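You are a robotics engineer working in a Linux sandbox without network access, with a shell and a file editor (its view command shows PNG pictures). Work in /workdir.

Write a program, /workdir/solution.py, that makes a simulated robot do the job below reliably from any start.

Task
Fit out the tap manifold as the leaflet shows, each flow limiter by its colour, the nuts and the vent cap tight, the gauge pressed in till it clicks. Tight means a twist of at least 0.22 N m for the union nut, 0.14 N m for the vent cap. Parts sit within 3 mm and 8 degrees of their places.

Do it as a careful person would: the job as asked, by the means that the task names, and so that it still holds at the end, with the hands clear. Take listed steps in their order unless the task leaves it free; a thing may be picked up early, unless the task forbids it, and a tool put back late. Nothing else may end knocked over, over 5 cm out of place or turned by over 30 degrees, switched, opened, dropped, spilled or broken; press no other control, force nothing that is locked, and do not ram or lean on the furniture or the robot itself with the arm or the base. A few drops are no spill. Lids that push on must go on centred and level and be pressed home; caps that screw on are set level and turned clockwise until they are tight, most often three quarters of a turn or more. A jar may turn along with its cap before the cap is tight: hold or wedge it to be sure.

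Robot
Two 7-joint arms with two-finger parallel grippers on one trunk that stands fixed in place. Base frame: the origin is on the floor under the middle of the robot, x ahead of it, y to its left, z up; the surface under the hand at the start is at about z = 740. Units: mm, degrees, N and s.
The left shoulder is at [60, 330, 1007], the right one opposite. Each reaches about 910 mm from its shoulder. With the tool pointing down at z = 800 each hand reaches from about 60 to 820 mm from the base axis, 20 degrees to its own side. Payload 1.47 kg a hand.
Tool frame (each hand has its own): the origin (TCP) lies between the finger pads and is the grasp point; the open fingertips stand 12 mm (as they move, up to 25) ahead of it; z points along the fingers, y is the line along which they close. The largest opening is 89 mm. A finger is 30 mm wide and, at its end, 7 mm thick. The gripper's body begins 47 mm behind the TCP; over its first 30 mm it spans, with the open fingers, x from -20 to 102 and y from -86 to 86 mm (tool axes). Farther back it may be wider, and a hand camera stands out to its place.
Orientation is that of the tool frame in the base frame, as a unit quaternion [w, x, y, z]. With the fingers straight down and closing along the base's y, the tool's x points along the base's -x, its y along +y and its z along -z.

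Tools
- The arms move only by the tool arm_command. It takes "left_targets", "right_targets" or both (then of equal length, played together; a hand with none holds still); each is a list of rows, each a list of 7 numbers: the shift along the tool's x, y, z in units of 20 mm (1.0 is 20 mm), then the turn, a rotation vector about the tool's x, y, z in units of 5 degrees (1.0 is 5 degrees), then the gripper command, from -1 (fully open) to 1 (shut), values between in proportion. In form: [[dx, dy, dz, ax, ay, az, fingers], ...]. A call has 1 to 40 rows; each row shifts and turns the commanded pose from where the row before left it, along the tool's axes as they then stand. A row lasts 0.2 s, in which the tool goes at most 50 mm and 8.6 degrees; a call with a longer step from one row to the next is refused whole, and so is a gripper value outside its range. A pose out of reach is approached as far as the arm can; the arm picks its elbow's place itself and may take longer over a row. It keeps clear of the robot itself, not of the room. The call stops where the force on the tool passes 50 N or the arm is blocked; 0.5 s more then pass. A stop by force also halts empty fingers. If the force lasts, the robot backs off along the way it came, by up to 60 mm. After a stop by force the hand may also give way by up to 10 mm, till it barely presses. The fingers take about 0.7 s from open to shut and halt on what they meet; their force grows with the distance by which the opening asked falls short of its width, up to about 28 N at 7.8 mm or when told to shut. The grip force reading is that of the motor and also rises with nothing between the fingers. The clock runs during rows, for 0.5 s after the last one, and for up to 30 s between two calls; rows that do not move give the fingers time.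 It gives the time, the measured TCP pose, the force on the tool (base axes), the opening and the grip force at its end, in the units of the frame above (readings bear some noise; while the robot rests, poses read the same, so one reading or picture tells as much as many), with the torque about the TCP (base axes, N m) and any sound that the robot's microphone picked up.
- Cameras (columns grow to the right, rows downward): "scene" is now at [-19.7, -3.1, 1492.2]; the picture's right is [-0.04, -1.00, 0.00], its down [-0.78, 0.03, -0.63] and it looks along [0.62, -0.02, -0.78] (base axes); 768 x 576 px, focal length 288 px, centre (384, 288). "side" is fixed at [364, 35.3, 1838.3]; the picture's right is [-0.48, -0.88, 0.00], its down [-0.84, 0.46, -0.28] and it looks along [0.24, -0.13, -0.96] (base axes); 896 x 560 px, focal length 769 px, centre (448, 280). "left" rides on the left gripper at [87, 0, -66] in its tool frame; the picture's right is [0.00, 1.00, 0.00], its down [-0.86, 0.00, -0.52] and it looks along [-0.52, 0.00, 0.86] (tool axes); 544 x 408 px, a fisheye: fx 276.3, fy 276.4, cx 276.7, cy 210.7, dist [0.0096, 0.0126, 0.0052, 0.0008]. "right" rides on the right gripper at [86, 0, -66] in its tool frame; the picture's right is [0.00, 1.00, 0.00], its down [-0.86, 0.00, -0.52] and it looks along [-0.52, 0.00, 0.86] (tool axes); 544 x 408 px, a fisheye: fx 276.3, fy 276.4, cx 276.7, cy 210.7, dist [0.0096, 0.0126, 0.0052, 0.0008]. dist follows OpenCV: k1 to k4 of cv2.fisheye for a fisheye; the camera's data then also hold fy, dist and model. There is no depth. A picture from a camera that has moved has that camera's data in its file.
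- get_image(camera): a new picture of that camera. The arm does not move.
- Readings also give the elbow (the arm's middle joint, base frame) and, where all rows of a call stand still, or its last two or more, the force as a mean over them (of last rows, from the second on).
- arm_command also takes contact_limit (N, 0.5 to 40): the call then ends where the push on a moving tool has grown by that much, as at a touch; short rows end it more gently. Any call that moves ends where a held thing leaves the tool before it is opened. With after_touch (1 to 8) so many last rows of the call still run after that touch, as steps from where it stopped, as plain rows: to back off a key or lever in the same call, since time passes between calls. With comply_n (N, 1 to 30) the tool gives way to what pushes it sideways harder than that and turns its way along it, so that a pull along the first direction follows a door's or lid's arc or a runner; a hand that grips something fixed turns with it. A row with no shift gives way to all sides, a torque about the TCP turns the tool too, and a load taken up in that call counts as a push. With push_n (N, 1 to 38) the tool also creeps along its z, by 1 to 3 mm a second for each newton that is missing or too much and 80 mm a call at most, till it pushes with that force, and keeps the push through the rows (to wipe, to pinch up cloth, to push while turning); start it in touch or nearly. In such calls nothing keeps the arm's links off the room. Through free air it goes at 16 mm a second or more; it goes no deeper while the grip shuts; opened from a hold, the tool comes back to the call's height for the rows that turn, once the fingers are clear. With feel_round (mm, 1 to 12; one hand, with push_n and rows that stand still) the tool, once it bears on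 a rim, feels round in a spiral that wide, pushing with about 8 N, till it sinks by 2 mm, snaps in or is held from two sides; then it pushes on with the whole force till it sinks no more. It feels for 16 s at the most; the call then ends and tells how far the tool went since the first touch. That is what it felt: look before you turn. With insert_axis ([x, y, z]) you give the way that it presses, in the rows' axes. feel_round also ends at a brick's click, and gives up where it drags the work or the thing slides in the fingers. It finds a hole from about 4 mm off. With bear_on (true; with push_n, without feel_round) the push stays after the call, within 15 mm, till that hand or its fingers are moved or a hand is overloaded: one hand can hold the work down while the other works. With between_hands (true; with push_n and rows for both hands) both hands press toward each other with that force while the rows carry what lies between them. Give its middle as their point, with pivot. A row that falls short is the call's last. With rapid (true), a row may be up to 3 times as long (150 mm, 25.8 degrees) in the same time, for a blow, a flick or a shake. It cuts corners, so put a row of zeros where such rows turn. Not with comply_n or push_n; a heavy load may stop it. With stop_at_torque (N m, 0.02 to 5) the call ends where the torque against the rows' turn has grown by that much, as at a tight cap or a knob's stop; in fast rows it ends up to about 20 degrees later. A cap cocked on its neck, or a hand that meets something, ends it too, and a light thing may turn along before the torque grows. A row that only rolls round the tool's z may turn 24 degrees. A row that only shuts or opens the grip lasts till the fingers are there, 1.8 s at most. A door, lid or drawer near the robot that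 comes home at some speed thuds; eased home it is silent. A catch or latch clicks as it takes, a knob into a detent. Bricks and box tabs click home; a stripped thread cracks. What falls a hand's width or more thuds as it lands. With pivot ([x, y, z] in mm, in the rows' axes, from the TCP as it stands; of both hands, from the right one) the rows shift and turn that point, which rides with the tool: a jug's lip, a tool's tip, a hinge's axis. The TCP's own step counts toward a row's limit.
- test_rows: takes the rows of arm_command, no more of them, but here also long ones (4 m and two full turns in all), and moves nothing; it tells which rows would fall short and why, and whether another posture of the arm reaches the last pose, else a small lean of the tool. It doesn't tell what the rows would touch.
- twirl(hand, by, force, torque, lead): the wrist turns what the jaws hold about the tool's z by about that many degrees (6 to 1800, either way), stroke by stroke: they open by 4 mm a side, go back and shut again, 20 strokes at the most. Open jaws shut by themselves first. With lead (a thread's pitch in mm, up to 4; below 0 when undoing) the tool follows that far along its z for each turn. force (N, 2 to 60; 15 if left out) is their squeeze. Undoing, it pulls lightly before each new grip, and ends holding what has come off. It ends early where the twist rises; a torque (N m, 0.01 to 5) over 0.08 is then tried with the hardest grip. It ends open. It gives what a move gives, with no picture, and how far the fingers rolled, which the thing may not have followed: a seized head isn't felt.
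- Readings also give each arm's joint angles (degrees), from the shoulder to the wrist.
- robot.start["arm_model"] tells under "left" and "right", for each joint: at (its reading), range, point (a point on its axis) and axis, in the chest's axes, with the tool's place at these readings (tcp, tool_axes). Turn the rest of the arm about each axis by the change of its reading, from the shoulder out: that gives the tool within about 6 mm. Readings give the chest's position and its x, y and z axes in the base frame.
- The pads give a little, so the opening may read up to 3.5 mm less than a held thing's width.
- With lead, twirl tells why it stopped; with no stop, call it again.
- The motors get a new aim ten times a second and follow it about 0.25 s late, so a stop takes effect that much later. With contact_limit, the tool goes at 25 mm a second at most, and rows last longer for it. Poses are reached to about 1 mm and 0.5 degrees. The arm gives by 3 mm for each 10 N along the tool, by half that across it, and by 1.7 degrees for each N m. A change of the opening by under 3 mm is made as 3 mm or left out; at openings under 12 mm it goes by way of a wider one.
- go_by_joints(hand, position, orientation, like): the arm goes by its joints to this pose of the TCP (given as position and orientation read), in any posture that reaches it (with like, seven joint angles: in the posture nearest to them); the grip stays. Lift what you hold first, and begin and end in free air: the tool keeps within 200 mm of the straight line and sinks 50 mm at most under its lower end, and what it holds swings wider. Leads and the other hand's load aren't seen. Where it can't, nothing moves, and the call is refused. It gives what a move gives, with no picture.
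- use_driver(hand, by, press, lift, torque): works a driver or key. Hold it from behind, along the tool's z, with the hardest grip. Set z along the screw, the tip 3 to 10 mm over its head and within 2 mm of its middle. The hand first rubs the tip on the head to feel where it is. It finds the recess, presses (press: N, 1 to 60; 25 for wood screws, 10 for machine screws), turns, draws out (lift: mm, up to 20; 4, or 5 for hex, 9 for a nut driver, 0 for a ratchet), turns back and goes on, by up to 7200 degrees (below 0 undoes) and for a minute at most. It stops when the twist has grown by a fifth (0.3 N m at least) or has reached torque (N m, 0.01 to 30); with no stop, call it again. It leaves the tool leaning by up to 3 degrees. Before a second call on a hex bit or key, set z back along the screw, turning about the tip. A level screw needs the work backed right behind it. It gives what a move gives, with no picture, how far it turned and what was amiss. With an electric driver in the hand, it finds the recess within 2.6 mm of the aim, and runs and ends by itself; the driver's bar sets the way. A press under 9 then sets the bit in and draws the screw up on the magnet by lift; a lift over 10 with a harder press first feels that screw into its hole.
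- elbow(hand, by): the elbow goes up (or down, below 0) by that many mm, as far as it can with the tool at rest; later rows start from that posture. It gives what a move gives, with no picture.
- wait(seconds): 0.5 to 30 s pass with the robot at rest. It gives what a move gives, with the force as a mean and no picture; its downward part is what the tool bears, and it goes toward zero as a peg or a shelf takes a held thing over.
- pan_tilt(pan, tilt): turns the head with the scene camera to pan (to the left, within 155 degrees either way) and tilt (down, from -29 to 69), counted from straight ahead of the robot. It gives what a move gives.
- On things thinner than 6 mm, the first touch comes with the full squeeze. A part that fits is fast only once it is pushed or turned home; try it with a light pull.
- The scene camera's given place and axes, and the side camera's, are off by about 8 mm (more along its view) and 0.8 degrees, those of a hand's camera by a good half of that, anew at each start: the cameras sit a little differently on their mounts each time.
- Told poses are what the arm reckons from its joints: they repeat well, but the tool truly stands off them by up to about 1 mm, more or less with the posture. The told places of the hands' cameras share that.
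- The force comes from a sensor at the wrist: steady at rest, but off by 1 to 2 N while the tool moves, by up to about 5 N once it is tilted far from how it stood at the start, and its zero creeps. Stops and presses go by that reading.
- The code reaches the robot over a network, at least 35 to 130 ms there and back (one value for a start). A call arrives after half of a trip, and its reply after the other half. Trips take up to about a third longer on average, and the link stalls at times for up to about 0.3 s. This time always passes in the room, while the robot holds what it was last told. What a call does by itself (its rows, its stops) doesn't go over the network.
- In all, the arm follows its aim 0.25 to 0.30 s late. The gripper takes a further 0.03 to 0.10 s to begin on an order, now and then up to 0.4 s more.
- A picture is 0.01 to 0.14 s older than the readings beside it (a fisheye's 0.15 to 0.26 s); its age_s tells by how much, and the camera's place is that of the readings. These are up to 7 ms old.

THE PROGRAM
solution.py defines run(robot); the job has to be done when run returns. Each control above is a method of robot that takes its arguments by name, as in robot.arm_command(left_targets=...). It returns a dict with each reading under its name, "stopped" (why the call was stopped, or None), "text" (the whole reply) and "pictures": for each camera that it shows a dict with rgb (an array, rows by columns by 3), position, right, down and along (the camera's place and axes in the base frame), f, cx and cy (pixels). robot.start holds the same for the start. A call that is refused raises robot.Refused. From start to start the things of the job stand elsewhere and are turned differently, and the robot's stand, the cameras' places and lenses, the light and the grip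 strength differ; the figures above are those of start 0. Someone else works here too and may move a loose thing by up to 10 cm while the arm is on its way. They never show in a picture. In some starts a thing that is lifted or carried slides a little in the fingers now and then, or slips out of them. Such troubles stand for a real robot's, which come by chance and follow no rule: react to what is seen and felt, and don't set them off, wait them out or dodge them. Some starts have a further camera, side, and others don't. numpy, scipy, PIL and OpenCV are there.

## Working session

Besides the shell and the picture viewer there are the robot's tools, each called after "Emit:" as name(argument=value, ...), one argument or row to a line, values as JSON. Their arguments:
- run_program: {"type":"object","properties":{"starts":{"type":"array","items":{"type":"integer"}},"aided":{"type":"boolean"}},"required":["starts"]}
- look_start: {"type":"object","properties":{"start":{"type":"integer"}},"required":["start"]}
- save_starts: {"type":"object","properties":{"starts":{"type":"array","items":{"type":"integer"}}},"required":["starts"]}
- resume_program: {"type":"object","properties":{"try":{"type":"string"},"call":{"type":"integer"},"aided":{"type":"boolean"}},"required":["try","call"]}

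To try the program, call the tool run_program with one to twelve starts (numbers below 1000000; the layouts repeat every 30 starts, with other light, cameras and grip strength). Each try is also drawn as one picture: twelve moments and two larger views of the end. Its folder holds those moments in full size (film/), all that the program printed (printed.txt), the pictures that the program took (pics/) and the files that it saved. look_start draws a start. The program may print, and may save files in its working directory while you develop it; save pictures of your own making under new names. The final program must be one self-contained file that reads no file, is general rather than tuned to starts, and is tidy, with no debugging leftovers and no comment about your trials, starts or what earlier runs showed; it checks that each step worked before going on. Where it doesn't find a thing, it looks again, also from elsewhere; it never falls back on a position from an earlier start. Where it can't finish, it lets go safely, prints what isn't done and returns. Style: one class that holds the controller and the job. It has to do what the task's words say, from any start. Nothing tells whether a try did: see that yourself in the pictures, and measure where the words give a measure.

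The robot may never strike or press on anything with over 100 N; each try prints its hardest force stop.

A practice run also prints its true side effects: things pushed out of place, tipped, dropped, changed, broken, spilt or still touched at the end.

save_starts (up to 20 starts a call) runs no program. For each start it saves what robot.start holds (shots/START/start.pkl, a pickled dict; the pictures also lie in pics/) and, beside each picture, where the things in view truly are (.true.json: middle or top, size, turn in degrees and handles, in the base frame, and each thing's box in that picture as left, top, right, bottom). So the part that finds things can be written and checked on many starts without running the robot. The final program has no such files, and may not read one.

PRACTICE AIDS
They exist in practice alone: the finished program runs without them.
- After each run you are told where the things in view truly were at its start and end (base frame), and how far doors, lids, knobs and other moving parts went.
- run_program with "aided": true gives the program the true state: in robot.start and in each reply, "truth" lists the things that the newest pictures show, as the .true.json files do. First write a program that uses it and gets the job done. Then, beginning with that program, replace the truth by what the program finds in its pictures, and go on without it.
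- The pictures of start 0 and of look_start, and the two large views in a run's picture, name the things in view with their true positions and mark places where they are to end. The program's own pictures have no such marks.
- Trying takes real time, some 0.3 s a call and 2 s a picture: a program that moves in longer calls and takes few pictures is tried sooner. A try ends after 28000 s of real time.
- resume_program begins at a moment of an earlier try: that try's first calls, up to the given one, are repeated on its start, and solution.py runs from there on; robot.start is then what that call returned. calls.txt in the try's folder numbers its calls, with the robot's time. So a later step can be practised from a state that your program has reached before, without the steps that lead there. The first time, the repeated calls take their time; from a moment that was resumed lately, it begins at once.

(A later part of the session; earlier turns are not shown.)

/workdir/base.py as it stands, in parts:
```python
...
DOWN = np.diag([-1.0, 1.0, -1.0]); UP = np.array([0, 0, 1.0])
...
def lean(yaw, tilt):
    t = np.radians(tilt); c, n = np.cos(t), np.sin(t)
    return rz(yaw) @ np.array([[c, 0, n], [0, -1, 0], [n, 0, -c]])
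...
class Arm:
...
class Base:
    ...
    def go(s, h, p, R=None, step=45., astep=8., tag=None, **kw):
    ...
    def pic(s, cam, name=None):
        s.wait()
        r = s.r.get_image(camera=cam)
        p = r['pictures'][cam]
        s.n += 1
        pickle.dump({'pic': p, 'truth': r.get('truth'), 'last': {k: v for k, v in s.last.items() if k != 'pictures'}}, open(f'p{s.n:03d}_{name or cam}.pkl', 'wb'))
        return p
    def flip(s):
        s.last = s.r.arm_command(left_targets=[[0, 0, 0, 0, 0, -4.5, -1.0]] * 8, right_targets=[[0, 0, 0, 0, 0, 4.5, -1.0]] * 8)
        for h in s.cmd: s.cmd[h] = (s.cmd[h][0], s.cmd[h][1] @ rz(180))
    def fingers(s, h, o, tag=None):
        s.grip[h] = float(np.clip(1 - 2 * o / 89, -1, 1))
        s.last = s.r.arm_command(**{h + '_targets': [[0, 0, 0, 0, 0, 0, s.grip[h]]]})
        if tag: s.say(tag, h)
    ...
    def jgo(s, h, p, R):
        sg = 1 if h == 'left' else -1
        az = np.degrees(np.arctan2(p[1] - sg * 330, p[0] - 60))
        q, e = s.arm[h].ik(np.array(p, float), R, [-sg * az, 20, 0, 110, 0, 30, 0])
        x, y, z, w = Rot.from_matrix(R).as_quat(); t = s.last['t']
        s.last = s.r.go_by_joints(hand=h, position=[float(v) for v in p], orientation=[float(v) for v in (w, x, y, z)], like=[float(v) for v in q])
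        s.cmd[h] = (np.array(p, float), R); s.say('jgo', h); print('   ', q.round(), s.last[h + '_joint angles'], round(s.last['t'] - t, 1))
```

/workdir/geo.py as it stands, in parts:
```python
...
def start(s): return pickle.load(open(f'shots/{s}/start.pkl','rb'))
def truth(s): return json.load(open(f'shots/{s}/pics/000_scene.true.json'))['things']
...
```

```bash
cd /workdir; cat cal1.py show.py; ls runs; ls shots/0 shots/0/pics; for f in e*.py; do echo "== $f"; cat $f; done
```

```text
from geo import *
fs=sorted(glob.glob('runs/005*/p[0-9]*.pkl'))
D=[pickle.load(open(f,'rb')) for f in fs]
idx=[2,4,5,6,7,8,9,10,11,12,13,15,16,17]
T=truth(0)
F=[]
for t in T:
    p=[*t['centre'][:2],t['foot_top_z'][1]]
    if 'strainer' in t['name']: F.append((p,5.3,1,True))
    if 'nut' in t['name']: F.append((p,6.5,1,True))
for y in (10,-58,-126,-194): F.append(([686,y,815],8.5,1,False))
F.append(([686,78,805],5.5,1,False))
q=np.zeros(6); P=np.array([f[0] for f in F],float)
def crop(c,x,y,z,r=20,res=0.25): return topdown(c,z,x-r,x+r,y-r,y+r,res)
for it in range(3):
    obs=[]
    for i in idx:
        c=fixcam(D[i-1]['pic'],q)
        for j,f in enumerate(F):
            d=P[j]-c['position']
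            if np.linalg.norm(d)>300 or -d[2]/np.linalg.norm(d)<0.8: continue
            if it==0 and not f[3]: continue
            o=ringfit(c,P[j],f[1],f[2],span=4 if f[3] else 7)
            if o and o[2]>0.7 and abs(o[1]-f[1])<1: obs.append((i,j,project(c,o[0]),o[1]))
    def res(x):
        PP=x[6:].reshape(-1,3); r=[]
        for i,j,uv,_ in obs: r+=list(project(fixcam(D[i-1]['pic'],x[:6]),PP[j])-uv)
        for j,f in enumerate(F): r+=list((PP[j]-f[0])*(1 if f[3] else 0.001))
        return np.array(r)
    s=least_squares(res,np.r_[q,P.ravel()],loss='soft_l1'); q=s.x[:6]; P=s.x[6:].reshape(-1,3)
    print(len(obs),q.round(2),np.std(s.fun[:2*len(obs)]))
for j,f in enumerate(F): print(P[j].round(1),f[0],np.round([o[3] for o in obs if o[1]==j],1))
np.save('tmp/q.npy',q)
rows=[]
for j in range(8,12):
    x,y,z=P[j]
    cs=sorted(idx,key=lambda i:np.linalg.norm(D[i-1]['pic']['position']-[x,y,z]))
    rows.append(np.hstack([crop(fixcam(D[i-1]['pic'],q),x,y,z) for i in cs[:10]]))
cv2.imwrite('tmp/a.png',np.vstack(rows)[...,::-1])
import cv2,numpy as np,glob,pickle,sys
run=sys.argv[1]; idx=[int(a) for a in sys.argv[2:]]
fs=sorted(glob.glob(f'runs/{run}*/p[0-9]*.pkl'))
ims=[]
for i in idx or range(1,len(fs)+1):
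    im=pickle.load(open(fs[i-1],'rb'))['pic']['rgb'][...,::-1].copy(); im=cv2.resize(im[130:370,160:400],(360,360),interpolation=cv2.INTER_CUBIC)
    cv2.putText(im,fs[i-1].split('/')[-1][1:-4],(5,20),0,0.6,(0,255,255),2); ims.append(im)
while len(ims)%4: ims.append(ims[0]*0)
cv2.imwrite('tmp/a.png',np.vstack([np.hstack(ims[i:i+4]) for i in range(0,len(ims),4)]))
002_start1
004_start0
005_start0
006_start0
007_start0
008_start0
009_start0
010_start0
011_start0
012_start0
shots/0:
pics
start.pkl

shots/0/pics:
000_left.json
000_left.png
000_left.true.json
000_right.json
000_right.png
000_right.true.json
000_scene.json
000_scene.png
000_scene.true.json
000_side.json
000_side.png
000_side.true.json
== e1.py
def run(robot):
    b = Base(robot)
    r = b.go('right', [560, -60, 1050], ry(-30) @ DOWN)
    print(r['text']); print(r.keys(), r['pictures'].keys())
    b.go('left', [400, 330, 1050], DOWN)
    b.pic('right')
    b.go('right', [700, -60, 1000], ry(-30) @ DOWN)
    b.pic('right')
    b.go('right', [760, -150, 980], ry(-35) @ DOWN)
    b.pic('right')
    b.go('right', [760, 20, 900], ry(-35) @ DOWN)
    b.pic('right')
    b.go('right', [740, -150, 900], ry(-35) @ DOWN)
    b.pic('right')
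    b.go('right', [680, -60, 900], DOWN)
    b.pic('right')
    b.go('right', [680, -200, 850], DOWN)
    b.pic('right')
    b.go('right', [680, 50, 850], DOWN)
    b.pic('right')
    b.go('right', [590, -230, 800], DOWN)
    r = robot.get_image(camera='right'); print(r['text']); print(r.keys())
    b.pic('right')
== e2.py
def run(robot):
    b = Base(robot)
    b.go('left', [450, 300, 1030], DOWN)
    b.go('right', [450, -300, 1030], DOWN)
    b.flip()
    b.go('left', [450, 250, 950], lean(0, 30)); b.pic('left')
    b.go('right', [450, -250, 950], lean(0, 30)); b.pic('right')
    b.go('left', [700, 250, 930], lean(0, 30)); b.pic('left')
    b.go('right', [700, -250, 930], lean(0, 30)); b.pic('right')
    b.go('left', [450, 400, 950], lean(0, 30))
    for p, y, t in [([650, -85, 930], 20, 30), ([650, -85, 900], 60, 15), ([650, -85, 900], -30, 15), ([670, -190, 860], 10, 30), ([670, -120, 860], 20, 30), ([670, -50, 860], 25, 30),([670, 20, 860], 30, 30), ([670, 90, 860], 30, 35), ([620, -85, 900], 20, 65), ([620, -100, 820], 0, 85), ([600, -85, 880], 20, 0), ([600, -85, 880], 110, 0)]:
        b.go('right', p, lean(y, t)); b.pic('right')
    b.go('right', [500, -300, 950], lean(0, 30))
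    for g in (-0.5, 0, 0.3, 0.6, 1):
        b.fingers('right', g); b.pic('right')
    b.fingers('right', 0.4)
    b.go('right', [500, -100, 900], lean(0, 0))
    b.go('left', [450, 200, 1000], lean(-45, 40))
    b.go('left', [500, 80, 960], lean(-90, 115)); b.pic('left')
    b.go('right', [500, -100, 900], lean(-90, 0));  b.pic('left')
    b.fingers('right', -1);  b.pic('left')
== e3.py
def put(b, h, src, z, o, a, dst, zend, name, yaw0=15, yaw1=20, tilt=30, wide=14):
    p, R = tcp_for([src[0], src[1], 740 + z], yaw0, tilt, o, a)
    b.go(h, [p[0], p[1], 900], R)
    b.fingers(h, o + wide)
    b.go(h, p + 40 * UP)
    b.pic(h, name + '_over')
    b.go(h, p, step=15, contact_limit=6, tag='down')
    b.wait(h)
    b.fingers(h, 0, 'shut')
    b.pic(h, name + '_held')
    b.go(h, [p[0], p[1], 900])
    p, R = tcp_for([dst[0], dst[1], 815 + z], yaw1, tilt, o, a)
    b.go(h, [p[0], p[1], 900], R)
    return p
def run(robot):
    b = Base(robot)
    b.go('left', [450, 300, 1030], DOWN)
    b.go('right', [450, -300, 1030], DOWN, tag='a'); b.wait('right'); b.wait('right')
    b.flip()
    b.go('left', [450, 350, 950], lean(0, 30), tag='l'); b.wait('left')
    b.go('right', [450, -250, 950], lean(0, 30), tag='r'); b.wait('right'); b.wait('right')
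    h = 'right'; port = [685.4, -190.7]
    p = put(b, h, [593.3, -207.7], 7, 16, 4, port, 0, 'str')
    b.go(h, p + 5 * UP); b.pic(h, 'str_hover'); b.say('hover', h)
    b.go(h, p - 9 * UP, step=2, contact_limit=3, tag='in')
    b.wait(h)
    b.fingers(h, 26, 'open'); b.go(h, p + 30 * UP); b.pic(h, 'str_in')
    b.go(h, [p[0], p[1], 900])
    p = put(b, h, [484, -173.5], 5, 16, 4, port, 0, 'lim')
    b.go(h, p + 5 * UP); b.pic(h, 'lim_hover'); b.say('hover', h)
    b.go(h, p - 7 * UP, step=2, contact_limit=3, tag='in')
    b.wait(h)
    b.fingers(h, 26, 'open'); b.go(h, p + 30 * UP); b.pic(h, 'lim_in')
    b.go(h, [p[0], p[1], 900])
    b.go(h, [620, -190, 870], lean(0, 70)); b.pic(h, 'side')
    b.go(h, [620, -190, 900], lean(0, 30))
    p = put(b, h, [494, 55.5], 20, 10, 6, port, 0, 'tail', yaw0=40)
    b.go(h, p + 10 * UP); b.pic(h, 'tail_hover'); b.say('hover', h)
    b.go(h, p - 15 * UP, step=2, contact_limit=3, tag='in')
    b.wait(h)
    b.fingers(h, 26, 'open'); b.go(h, p + 30 * UP); b.pic(h, 'tail_in')
    b.go(h, [p[0], p[1], 920])
    b.go(h, [620, -190, 870], lean(0, 70)); b.pic(h, 'side')
    b.go(h, [620, -190, 920], lean(0, 30))
== e4.py
def run(robot):
    b = Base(robot); h = 'right'; port = [685.6, -190.0]
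    p, R = tcp_for([584, -338, 746], 0, 30, 32, 8)
    b.go(h, [p[0], p[1], 920], R); b.fingers(h, 50); b.go(h, p + 40 * UP); b.pic(h, 'nut_over')
    b.go(h, p, step=15, contact_limit=6, tag='down'); b.settle(h, p)
    b.fingers(h, 0, 'shut'); b.pic(h, 'nut_held')
    b.go(h, [p[0], p[1], 940])
    p, R = tcp_for([*port, 815 + 6], 50, 30, 32, 8)
    b.go(h, [p[0], p[1], 940], R); b.go(h, p + 48 * UP); b.settle(h, p + 48 * UP); b.pic(h, 'nut_hover')
    b.go(h, p + 20 * UP, step=3, contact_limit=4, tag='in1'); b.pic(h, 'nut_half')
    b.go(h, p - 20 * UP, step=2, contact_limit=4, tag='in2'); b.pic(h, 'nut_on')
    ax = [float(v) for v in -R.T @ UP]
    b.go(h, b.cmd[h][0], push_n=4, insert_axis=ax, tag='push'); b.cmd[h] = b.pose(h)
== e5.py
def run(robot):
    b = Base(robot); h = 'right'; port = [685.6, -190.0]
    def J(): print('    ', b.last[h + '_joint angles'])
    b.jgo(h, [450, -250, 900], lean(12, 30))
    b.go(h, [450, -250, 800]); J(); b.go(h, [450, -250, 900]); J()
    b.go(h, [600, -100, 900], lean(23, 30)); J()
    b.go(h, [680, 100, 900], lean(35, 30)); J()
    b.go(h, [480, -50, 900], lean(33, 30)); J()
    b.go(h, [480, -50, 800]); J(); b.go(h, [480, -50, 900]); J()
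    b.jgo(h, [620, -120, 900], lean(20, 15))
    p = np.array([620, -120, 900.]); rng = np.random.default_rng(0)
    for i in range(6):
        b.go(h, p); print('zero', b.pose(h)[0] - p)
    for i in range(8):
        q = p + rng.normal(size=3) * 0.7; b.go(h, q); print('small', q - p, b.pose(h)[0] - q)
    for i in range(6):
        q = p + rng.normal(size=3) * 10; b.go(h, q, step=5); print('big', b.pose(h)[0] - q, end=' '); b.go(h, q);  print(b.pose(h)[0] - q)
    p, R = tcp_for([584, -338, 746], 0, 15, 32, 10)
    b.go(h, [p[0], p[1], 920], R); b.fingers(h, 50); b.go(h, p + 40 * UP)
    b.go(h, p, step=15, contact_limit=6, tag='down')
    b.fingers(h, 0, 'shut'); b.pic(h, 'nut_held')
    b.go(h, [p[0], p[1], 940])
    p, R = tcp_for([*port, 815 + 6], 50, 15, 32, 10)
    b.go(h, [p[0], p[1], 940], R); b.go(h, p + 48 * UP, tag='hover'); J(); b.pic(h, 'nut_hover')
    b.go(h, p + 20 * UP, step=3, contact_limit=4, tag='in1'); b.pic(h, 'nut_half')
    b.go(h, p - 20 * UP, step=2, contact_limit=4, tag='in2'); b.pic(h, 'nut_on'); print(p)
== e6.py
def run(robot):
    b = Base(robot); h = 'right'; port = [685.6, -190.0]
    yaw = 50
    for k in range(14):
        p, R = b.cmd[h]
        ax = [float(v) for v in -R.T @ UP]
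        for j in range(2):
            if k == 0: b.turn(h, port, -50, push_n=4, insert_axis=ax); b.cmd[h] = b.pose(h)
            else: b.turn(h, port, -50, dz=-0.3, per=5, stop_at_torque=0.25)
            if b.last['stopped']: break
        if b.last['stopped']: break
        z = b.pose(h)[0][2]
        b.fingers(h, 44)
        p, R = tcp_for([*port, 815 + 6], yaw + 15, 15, 32, 10); p[2] = z
        b.go(h, p, R)
        b.fingers(h, 0, 'shut')
    b.wait(h); b.pic(h, 'tight')
== e7.py
def run(robot):
    b = Base(robot); h = 'right'; port = [685.0, -190.0]
    b.fingers(h, 44); b.cmd[h] = b.pose(h)
    p, R = tcp_for([*port, 808.5 + 6], 50, 15, 32, 10)
    b.go(h, p, R); b.fingers(h, 0, 'shut')
    for j in range(30):
        b.turn(h, port, -3)
        if b.last['stopped']: break
    b.fingers(h, 44, 'open')
    b.go(h, p + 60 * UP, R); b.pic(h, 'tight')
== e8.py
def run(robot):
    b = Base(robot); h = 'right'; port = [685.0, -190.0]
    p, R = tcp_for([*port, 808.5 + 6], 20, 0, 32, 15)
    b.go(h, p + 60 * UP, R); b.go(h, p)
    for tq in (0.7, 0.9, 1.2, 1.6):
        b.last = robot.twirl(hand=h, by=40, force=60, torque=tq); b.say('twirl', h)
    b.cmd[h] = b.pose(h); b.grip[h] = 0.0
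    b.go(h, p + 100 * UP, R)
    p, R = tcp_for([790, -329, 745], 0, 15, 24, 8)
    b.go(h, [p[0], p[1], 930], R); b.fingers(h, 44); b.go(h, p + 40 * UP); b.pic(h, 'cap_over')
    b.go(h, p, step=15, contact_limit=6, tag='down')
    b.fingers(h, 0, 'shut'); b.pic(h, 'cap_held')
    b.go(h, [p[0], p[1], 900])
    vent = [685.0, -256.3]
    p, R = tcp_for([*vent, 803 + 5], 50, 15, 24, 8)
    b.go(h, [p[0], p[1], 900], R); b.go(h, p + 35 * UP, tag='hover'); b.pic(h, 'cap_hover')
    b.go(h, p + 5 * UP); b.go(h, p - 15 * UP, step=2, contact_limit=4, tag='in'); print(p); b.pic(h, 'cap_on')
    h = 'left'
    p, R = tcp_for([831, 248, 768], -6, 28, 40, 8)
    b.jgo(h, [p[0], p[1], 900], R); b.fingers(h, 64); b.go(h, p + 45 * UP); b.pic(h, 'gauge_over')
    b.go(h, p, step=15, contact_limit=6, tag='down')
    b.fingers(h, 0, 'shut'); b.pic(h, 'gauge_held')
    b.go(h, [p[0], p[1], 900])
    sock = [686, 77]
    p, R = tcp_for([*sock, 803 + 28], -60, 28, 40, 8)
    b.go(h, [p[0], p[1], 900], R); b.go(h, p + 20 * UP, tag='hover'); b.pic(h, 'gauge_hover')
    b.go(h, p + 5 * UP); b.go(h, p - 25 * UP, step=2, contact_limit=4, tag='in'); print(p); b.pic(h, 'gauge_on')
== e9.py
def run(robot):
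    b = Base(robot); h = 'left'
    p, R = b.cmd[h]; ax = [float(v) for v in -R.T @ UP]
    for f in (3, 6, 10, 15, 20, 28):
        b.last = robot.arm_command(left_targets=[[0, 0, 0, 0, 0, 0, 1.0]] * 8, push_n=f, insert_axis=ax); b.say('push %d' % f, h)
    b.cmd[h] = b.pose(h); b.pic(h, 'gauge')
    b.fingers(h, 60); b.go(h, b.cmd[h][0] + 60 * UP); b.pic(h, 'gauge')
    h = 'right'; vent = [684.6, -256.0]
    p, R = b.cmd[h]; ax = [float(v) for v in -R.T @ UP]
    b.turn(h, vent, -54, push_n=4, insert_axis=ax); b.turn(h, vent, -54, push_n=4, insert_axis=ax)
    b.cmd[h] = b.pose(h)
    for k in range(14):
        b.fingers(h, 36); b.turn(h, vent, 108, tag=None); b.fingers(h, 0)
        b.turn(h, vent, -108, dz=-0.5, per=6, stop_at_torque=0.15)
        if b.last['stopped']: break
    for j in range(8): b.turn(h, vent, -3)
    b.fingers(h, 40); b.go(h, b.cmd[h][0] + 60 * UP); b.pic(h, 'cap')
```

View /workdir/start0/pics/000_scene.png

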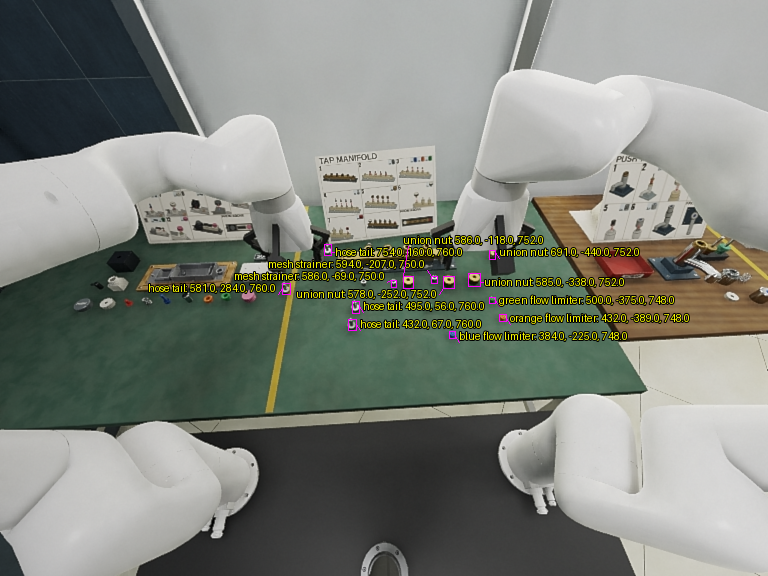

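```bash
cd /workdir; python -c "
from geo import *
ims=[]
for s in range(30):
    d=start(s)
    print(s, list(d['pictures'].keys()), np.round(d['left_position']), np.round(d['right_position']), d['head pan, tilt'], d['chest position'], d['pictures']['scene']['f'])
"; cat runs/005*/printed.txt | head -50; ls runs/005*
```

```text
0 ['scene', 'right', 'left', 'side'] [ 433.  162. 1036.] [ 342. -191. 1107.] [-2.1, 51.3] [-0.1, 0.2, 1007.1] 288.3
1 ['scene', 'right', 'left', 'side'] [ 474.  293. 1038.] [ 430. -171. 1034.] [-3.6, 43.6] [-0.1, -0.1, 1007.1] 398.3
2 ['scene', 'right', 'left', 'side'] [ 394.  243. 1047.] [ 377. -106. 1083.] [-2.7, 53.1] [-0.1, -0.1, 1007.1] 368.1
3 ['scene', 'right', 'left', 'side'] [ 432.  166. 1050.] [ 417. -202. 1078.] [-3.4, 50.8] [-0.1, -0.0, 1006.9] 315.5
4 ['scene', 'right', 'left', 'side'] [ 410.  215. 1072.] [ 382.  -87. 1064.] [6.7, 50.8] [0.1, 0.0, 1007.2] 350.7
5 ['scene', 'right', 'left', 'side'] [ 405.  224. 1040.] [ 481. -116. 1020.] [4.0, 48.3] [0.0, 0.1, 1007.0] 380.8
6 ['scene', 'right', 'left', 'side'] [ 428.  175. 1041.] [ 432. -164. 1017.] [-3.4, 49.7] [0.1, -0.1, 1007.1] 398.3
7 ['scene', 'right', 'left', 'side'] [ 384.  259. 1102.] [ 458.  -66. 1027.] [10.7, 52.5] [-0.1, -0.1, 1007.0] 372.8
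8 ['scene', 'right', 'left', 'side'] [ 346.  182. 1114.] [ 378. -104. 1101.] [-2.6, 51.2] [0.2, 0.2, 1006.9] 348.2
9 ['scene', 'right', 'left', 'side'] [ 359.  157. 1110.] [ 434. -248. 1019.] [5.7, 49.7] [-0.2, -0.0, 1006.8] 383.8
10 ['scene', 'right', 'left', 'side'] [ 416.  296. 1018.] [ 447. -120. 1033.] [6.3, 51.1] [0.1, 0.1, 1007.1] 365.0
11 ['scene', 'right', 'left', 'side'] [ 350.  175. 1099.] [ 374. -116. 1114.] [-1.6, 46.7] [0.1, 0.0, 1007.1] 377.9
12 ['scene', 'right', 'left', 'side'] [ 352.  174. 1100.] [ 384.  -76. 1059.] [-1.2, 53.0] [-0.0, 0.1, 1006.8] 388.1
13 ['scene', 'right', 'left', 'side'] [ 467.  337. 1041.] [ 380.  -96. 1102.] [7.6, 51.2] [0.1, 0.0, 1007.1] 378.4
14 ['scene', 'right', 'left', 'side'] [ 378.  101. 1078.] [ 424. -186. 1031.] [-2.5, 51.2] [-0.1, 0.1, 1006.9] 385.8
15 ['scene', 'right', 'left', 'side'] [ 423.  187. 1019.] [ 431. -170. 1014.] [0.5, 49.0] [0.0, -0.2, 1006.9] 299.2
16 ['scene', 'right', 'left', 'side'] [ 366.  140. 1110.] [ 421. -274. 1119.] [-2.4, 50.4] [-0.2, -0.0, 1006.9] 310.3
17 ['scene', 'right', 'left', 'side'] [ 438.  148. 1029.] [ 363. -145. 1095.] [-2.3, 48.7] [0.0, 0.1, 1006.9] 360.9
18 ['scene', 'right', 'left', 'side'] [ 400.  232. 1103.] [ 374. -114. 1074.] [0.9, 50.2] [0.1, -0.1, 1007.1] 302.5
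19 ['scene', 'right', 'left', 'side'] [ 400.  233. 1100.] [ 378. -102. 1067.] [11.1, 50.7] [-0.1, -0.1, 1007.0] 299.2
20 ['scene', 'right', 'left', 'side'] [ 409.  217. 1091.] [ 455.  -83. 1033.] [1.0, 51.1] [0.1, -0.2, 1006.9] 355.4
21 ['scene', 'right', 'left', 'side'] [ 417.  200. 1026.] [ 437. -153. 1050.] [-0.6, 47.9] [0.0, -0.0, 1006.8] 332.2
22 ['scene', 'right', 'left', 'side'] [ 366.  140. 1090.] [ 354. -167. 1101.] [-3.0, 49.8] [-0.0, -0.0, 1006.9] 327.9
23 ['scene', 'right', 'left', 'side'] [ 436.  154. 1051.] [ 421. -253. 1082.] [-4.3, 51.2] [-0.0, 0.1, 1007.0] 333.9
24 ['scene', 'right', 'left', 'side'] [ 447.  316. 1030.] [ 454.  -91. 1023.] [-2.2, 50.6] [0.1, 0.0, 1007.0] 371.9
25 ['scene', 'right', 'left', 'side'] [ 368.  131. 1073.] [ 422. -191. 1054.] [-3.2, 50.8] [0.0, -0.0, 1007.0] 352.7
26 ['scene', 'right', 'left', 'side'] [ 434.  158. 1067.] [ 434. -163. 1066.] [-9.2, 52.7] [-0.1, -0.0, 1007.0] 309.7
27 ['scene', 'right', 'left', 'side'] [ 417.  200. 1037.] [ 384.  -76. 1086.] [0.1, 53.2] [-0.0, -0.0, 1007.0] 371.2
28 ['scene', 'right', 'left', 'side'] [ 350.  176. 1118.] [ 376. -108. 1072.] [6.1, 41.5] [-0.0, 0.0, 1007.1] 383.7
29 ['scene', 'right', 'left', 'side'] [ 410.  214. 1094.] [ 448. -114. 1010.] [-3.3, 51.8] [0.2, 0.2, 1007.0] 316.8
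go left [ 450  300 1030] -> [ 450.   300.4 1030.2] err [0.  0.4 0.2] ang [-0.11  0.11  0.  ] F [0.0, 0.1, 0.1] op 88.9 0.0 stop None t 1.5 [32.4, -18.7, -24.4, 123.6, -7.8, 73.8, -168.7]
go right [ 450 -300 1030] -> [ 450.  -300.6 1030.6] err [ 0.  -0.6  0.6] ang [0.   0.23 0.  ] F [-0.2, 0.2, -0.1] op 88.9 0.0 stop None t 3.1 [60.8, -26.5, -46.9, 122.9, -19.4, 76.9, -158.3]
go left [450 250 950] -> [ 450.   300.7 1030.2] err [ 0.  50.7 80.2] ang [-29.14  19.68 109.26] F [0.1, 0.0, 0.0] op 88.9 0.0 stop None t 7.6 [145.0, -107.7, -26.2, 113.3, -81.7, 154.9, -175.3]
go right [ 450 -250  950] -> [ 449.3 -249.9  949.9] err [-0.7  0.1 -0.1] ang [ 0.14  0.09 -0.08] F [0.0, 0.4, 0.5] op 88.9 0.1 stop None t 10.7 [13.3, -30.2, -0.8, 159.4, -17.4, 22.3, 27.1]
go left [700 250 930] -> [ 450.1  299.9 1029.6] err [-249.9   49.9   99.6] ang [-29.14  19.68 109.26] F [0.0, 0.2, 0.3] op 88.9 0.0 stop None t 11.5 [145.0, -107.9, -26.3, 113.5, -81.8, 154.8, -175.3]
go right [ 700 -250  930] -> [ 700.3 -250.4  930.9] err [ 0.3 -0.4  0.9] ang [ 0.14 -0.13 -0.08] F [-0.2, 0.2, 0.2] op 88.9 0.1 stop None t 13.7 [9.3, 18.8, -2.0, 111.0, -8.8, 20.5, 15.0]
go left [450 400 950] -> [ 450.2  300.  1029.7] err [   0.2 -100.    79.7] ang [-29.14  19.68 109.26] F [-0.1, -0.1, 0.0] op 88.9 0.1 stop None t 14.5 [145.0, -107.8, -26.3, 113.4, -81.8, 154.8, -175.3]
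go right [650 -85 930] -> [650.3 -85.  929. ] err [ 0.3  0.  -1. ] ang [-0.29  0.04  0.2 ] F [-0.1, -0.2, 0.0] op 88.9 0.0 stop None t 16.1 [16.1, 18.1, 6.7, 112.5, -9.4, 20.0, 9.7]
go right [650 -85 900] -> [650.  -85.3 901.1] err [ 0.  -0.3  1.1] ang [-0.02  0.02 -0.25] F [0.7, 0.4, -0.3] op 88.9 0.0 stop None t 18.0 [1.9, 29.5, 21.7, 94.3, -1.3, 46.3, -39.0]
go right [650 -85 900] -> [649.7 -85.4 899.9] err [-0.3 -0.4 -0.1] ang [ 0.2  -0.04 -0.01] F [0.1, 0.4, 0.3] op 88.9 0.0 stop None t 21.0 [30.1, 30.0, -5.0, 90.4, -12.3, 51.9, 63.0]
go right [ 670 -190  860] -> [ 670.1 -190.   859.3] err [ 0.1  0.  -0.7] ang [-0.08 -0.03  0.08] F [0.3, -0.1, 0.3] op 88.9 0.0 stop None t 23.0 [7.5, 23.3, 4.5, 118.0, -15.6, 9.0, 15.9]
go right [ 670 -120  860] -> [ 670.3 -119.8  860.7] err [0.3 0.2 0.7] ang [-0.14 -0.04  0.11] F [0.2, 0.0, 0.0] op 88.9 0.0 stop None t 24.1 [7.7, 26.6, 10.7, 113.2, -15.2, 11.0, 10.0]
go right [670 -50 860] -> [669.6 -50.1 859.4] err [-0.4 -0.1 -0.6] ang [-0.04 -0.05 -0.25] F [-0.1, -0.2, -0.1] op 88.9 0.1 stop None t 25.9 [13.8, 30.7, 10.7, 106.7, -16.6, 13.6, 11.9]
go right [670  20 860] -> [670.2  19.9 860.7] err [ 0.2 -0.1  0.7] ang [0.16 0.16 0.17] F [-0.1, -0.2, 0.0] op 88.9 0.1 stop None t 27.1 [18.6, 36.1, 12.1, 97.5, -17.2, 17.6, 11.5]
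go right [670  90 860] -> [669.5  90.1 860.3] err [-0.5  0.1  0.3] ang [-0.1   0.02  0.35] F [-0.3, 0.1, 0.2] op 88.9 0.1 stop None t 28.3 [29.3, 41.3, 5.5, 90.6, -20.6, 14.1, 20.5]
go right [620 -85 900] -> [619.3 -83.7 899.1] err [-0.7  1.3 -0.9] ang [ 0.1  -0.04 -0.42] F [0.1, 0.2, -0.1] op 88.9 0.0 stop None t 30.8 [62.5, 35.7, -42.8, 135.4, -6.2, -48.1, 27.9]
go right [ 620 -100  820] -> [ 621.3 -101.7  842.7] err [ 1.3 -1.7 22.7] ang [0.06 1.41 1.3 ] F [-0.3, 0.4, 0.1] op 88.9 0.2 stop stopped in row 4 (right hand): the arm was blocked; the commanded pose is now the measured one t 33.2 [71.9, 65.9, -38.3, 123.8, 42.6, -60.3, 27.5]
go right [600 -85 880] -> [600.  -86.4 880.3] err [ 0.  -1.4  0.3] ang [ 0.04 -0.23  0.04] F [0.1, -0.1, 0.0] op 88.9 0.1 stop None t 36.9 [43.8, 30.0, -23.9, 93.6, 13.7, 59.1, -4.4]
go right [600 -85 880] -> [599.7 -84.5 880.3] err [-0.3  0.5  0.3] ang [ 0.07  0.09 -0.05] F [0.0, -0.3, -0.1] op 88.9 0.1 stop None t 40.0 [29.6, 28.4, -6.3, 93.3, 3.7, 58.6, -87.9]
go right [ 500 -300  950] -> [ 500.5 -300.2  950. ] err [ 0.5 -0.2  0. ] ang [0.19 0.09 0.17] F [0.1, 0.1, 0.1] op 88.9 0.0 stop None t 43.6 [12.0, -20.4, -8.9, 152.4, -13.7, 18.3, 14.5]
fingers right -0.5 66.9 0.1 44.6 [500.7, -300.2, 949.9]
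fingers right 0 44.0 0.0 45.7 [500.7, -300.2, 949.9]
fingers right 0.3 30.8 0.1 46.7 [500.7, -300.2, 949.9]
fingers right 0.6 18.0 0.3 47.8 [500.7, -300.2, 949.9]
fingers right 1 0.0 22.9 48.8 [500.7, -300.2, 949.9]
fingers right 0.4 26.8 0.2 49.9 [500.7, -300.2, 949.9]
go right [ 500 -100  900] -> [ 501.1 -100.3  899.5] err [ 1.1 -0.3 -0.5] ang [-0.46  0.   -0.23] F [0.4, -0.1, 0.3] op 26.8 0.1 stop None t 51.6 [22.7, 9.6, 5.1, 116.9, -1.5, 53.8, 28.8]
go left [ 450  200 1000] -> [ 450.2  299.9 1029.7] err [ 0.2 99.9 29.7] ang [-30.31  45.94 148.57] F [-0.1, 0.1, 0.1] op 88.9 0.0 stop None t 52.5 [144.8, -107.7, -26.6, 113.5, -81.6, 154.6, -175.4]
go left [500  80 960] -> [500.6  80.2 959.7] err [ 0.6  0.2 -0.3] ang [ 0.11  0.16 -0.09] F [0.0, -0.3, -0.3] op 88.9 0.1 stop None t 57.5 [110.1, -100.3, -102.9, 127.9, 29.7, 41.0, -129.6]
go right [ 500 -100  900] -> [ 500.6 -100.1  900.1] err [ 0.6 -0.1  0.1] ang [-0.08  0.24 -0.32] F [-0.3, -0.2, 0.0] op 26.8 0.0 stop None t 60.5 [28.7, 9.6, -1.2, 116.7, 0.3, 54.1, 117.6]
fingers right -1 88.9 0.2 61.7 [500.6, -100.3, 900.1]
calls.txt
film
film.png
p001_left.pkl
p002_right.pkl
p003_left.pkl
p004_right.pkl
p005_right.pkl
p006_right.pkl
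p007_right.pkl
p008_right.pkl
p009_right.pkl
p010_right.pkl
p011_right.pkl
p012_right.pkl
p013_right.pkl
p014_right.pkl
p015_right.pkl
p016_right.pkl
p017_right.pkl
p018_right.pkl
p019_right.pkl
p020_right.pkl
p021_right.pkl
p022_left.pkl
p023_left.pkl
p024_left.pkl
pics
printed.txt
solution.py
```

```bash
cd /workdir; cat > d1.py <<'EOF'
def run(robot):
    b = Base(robot)
    pickle.dump({k: v for k, v in robot.start.items() if k != 'pictures'}, open('start.pkl', 'wb'))
    def az(h, p):
        sg = 1 if h == 'left' else -1
        return np.degrees(np.arctan2(p[1] - sg * 330, p[0] - 60))
    for h, sg in (('left', 1), ('right', -1)):
        b.arm[h] = Arm(robot.start['arm_model'][h], np.array(robot.start['chest position']))
        b.go(h, [430, sg * 330, 1050], DOWN)
    b.flip()
    for h, sg in (('left', 1), ('right', -1)):
        b.fingers(h, 20)
        b.jgo(h, [420, sg * 350, 930], lean(0, 30))
    for h, sg in (('left', 1), ('right', -1)):
        for x, y in ((420, 350), (580, 350), (730, 350), (730, 110), (580, 110), (420, 110)):
            p = [x, sg * y, 910]
            b.go(h, p, lean(az(h, p), 30)); b.pic(h)
            print(h, p, b.last[h + '_joint angles'])
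        if h == 'right':
            b.go(h, [690, -100, 980], lean(15, 65)); b.pic(h, 'leaf'); print(b.last[h + '_joint angles'])
        b.jgo(h, [400, sg * 400, 980], lean(0, 20))
EOF
cat base.py d1.py > solution.py; python -c "
from geo import *
for s in range(30):
    print(s, sorted(t['name'].split()[0] for t in truth(s) if 'limiter' in t['name']))"
```

```text
0 ['blue', 'green', 'green', 'orange']
1 ['blue', 'green', 'green', 'orange']
2 ['blue', 'green', 'green', 'orange']
3 ['blue', 'green', 'green', 'orange']
4 ['blue', 'green', 'green', 'orange']
5 ['blue', 'green', 'green', 'orange']
6 ['blue', 'green', 'green', 'orange']
7 ['blue', 'green', 'green', 'orange']
8 ['blue', 'green', 'green', 'orange']
9 ['blue', 'green', 'green', 'orange']
10 ['blue', 'green', 'green', 'orange']
11 ['blue', 'green', 'green', 'orange']
12 ['blue', 'green', 'green', 'orange']
13 ['blue', 'green', 'green', 'orange']
14 ['blue', 'green', 'green', 'orange']
15 ['blue', 'green', 'green', 'orange']
16 ['blue', 'green', 'green', 'orange']
17 ['blue', 'green', 'green', 'orange']
18 ['blue', 'green', 'green', 'orange']
19 ['blue', 'green', 'green', 'orange']
20 ['blue', 'green', 'green', 'orange']
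21 ['blue', 'green', 'green', 'orange']
22 ['blue', 'green', 'green', 'orange']
23 ['blue', 'green', 'green', 'orange']
24 ['blue', 'green', 'green', 'orange']
25 ['blue', 'green', 'green', 'orange']
26 ['blue', 'green', 'green', 'orange']
27 ['blue', 'green', 'green', 'orange']
28 ['blue', 'green', 'green', 'orange']
29 ['blue', 'green', 'green', 'orange']
```

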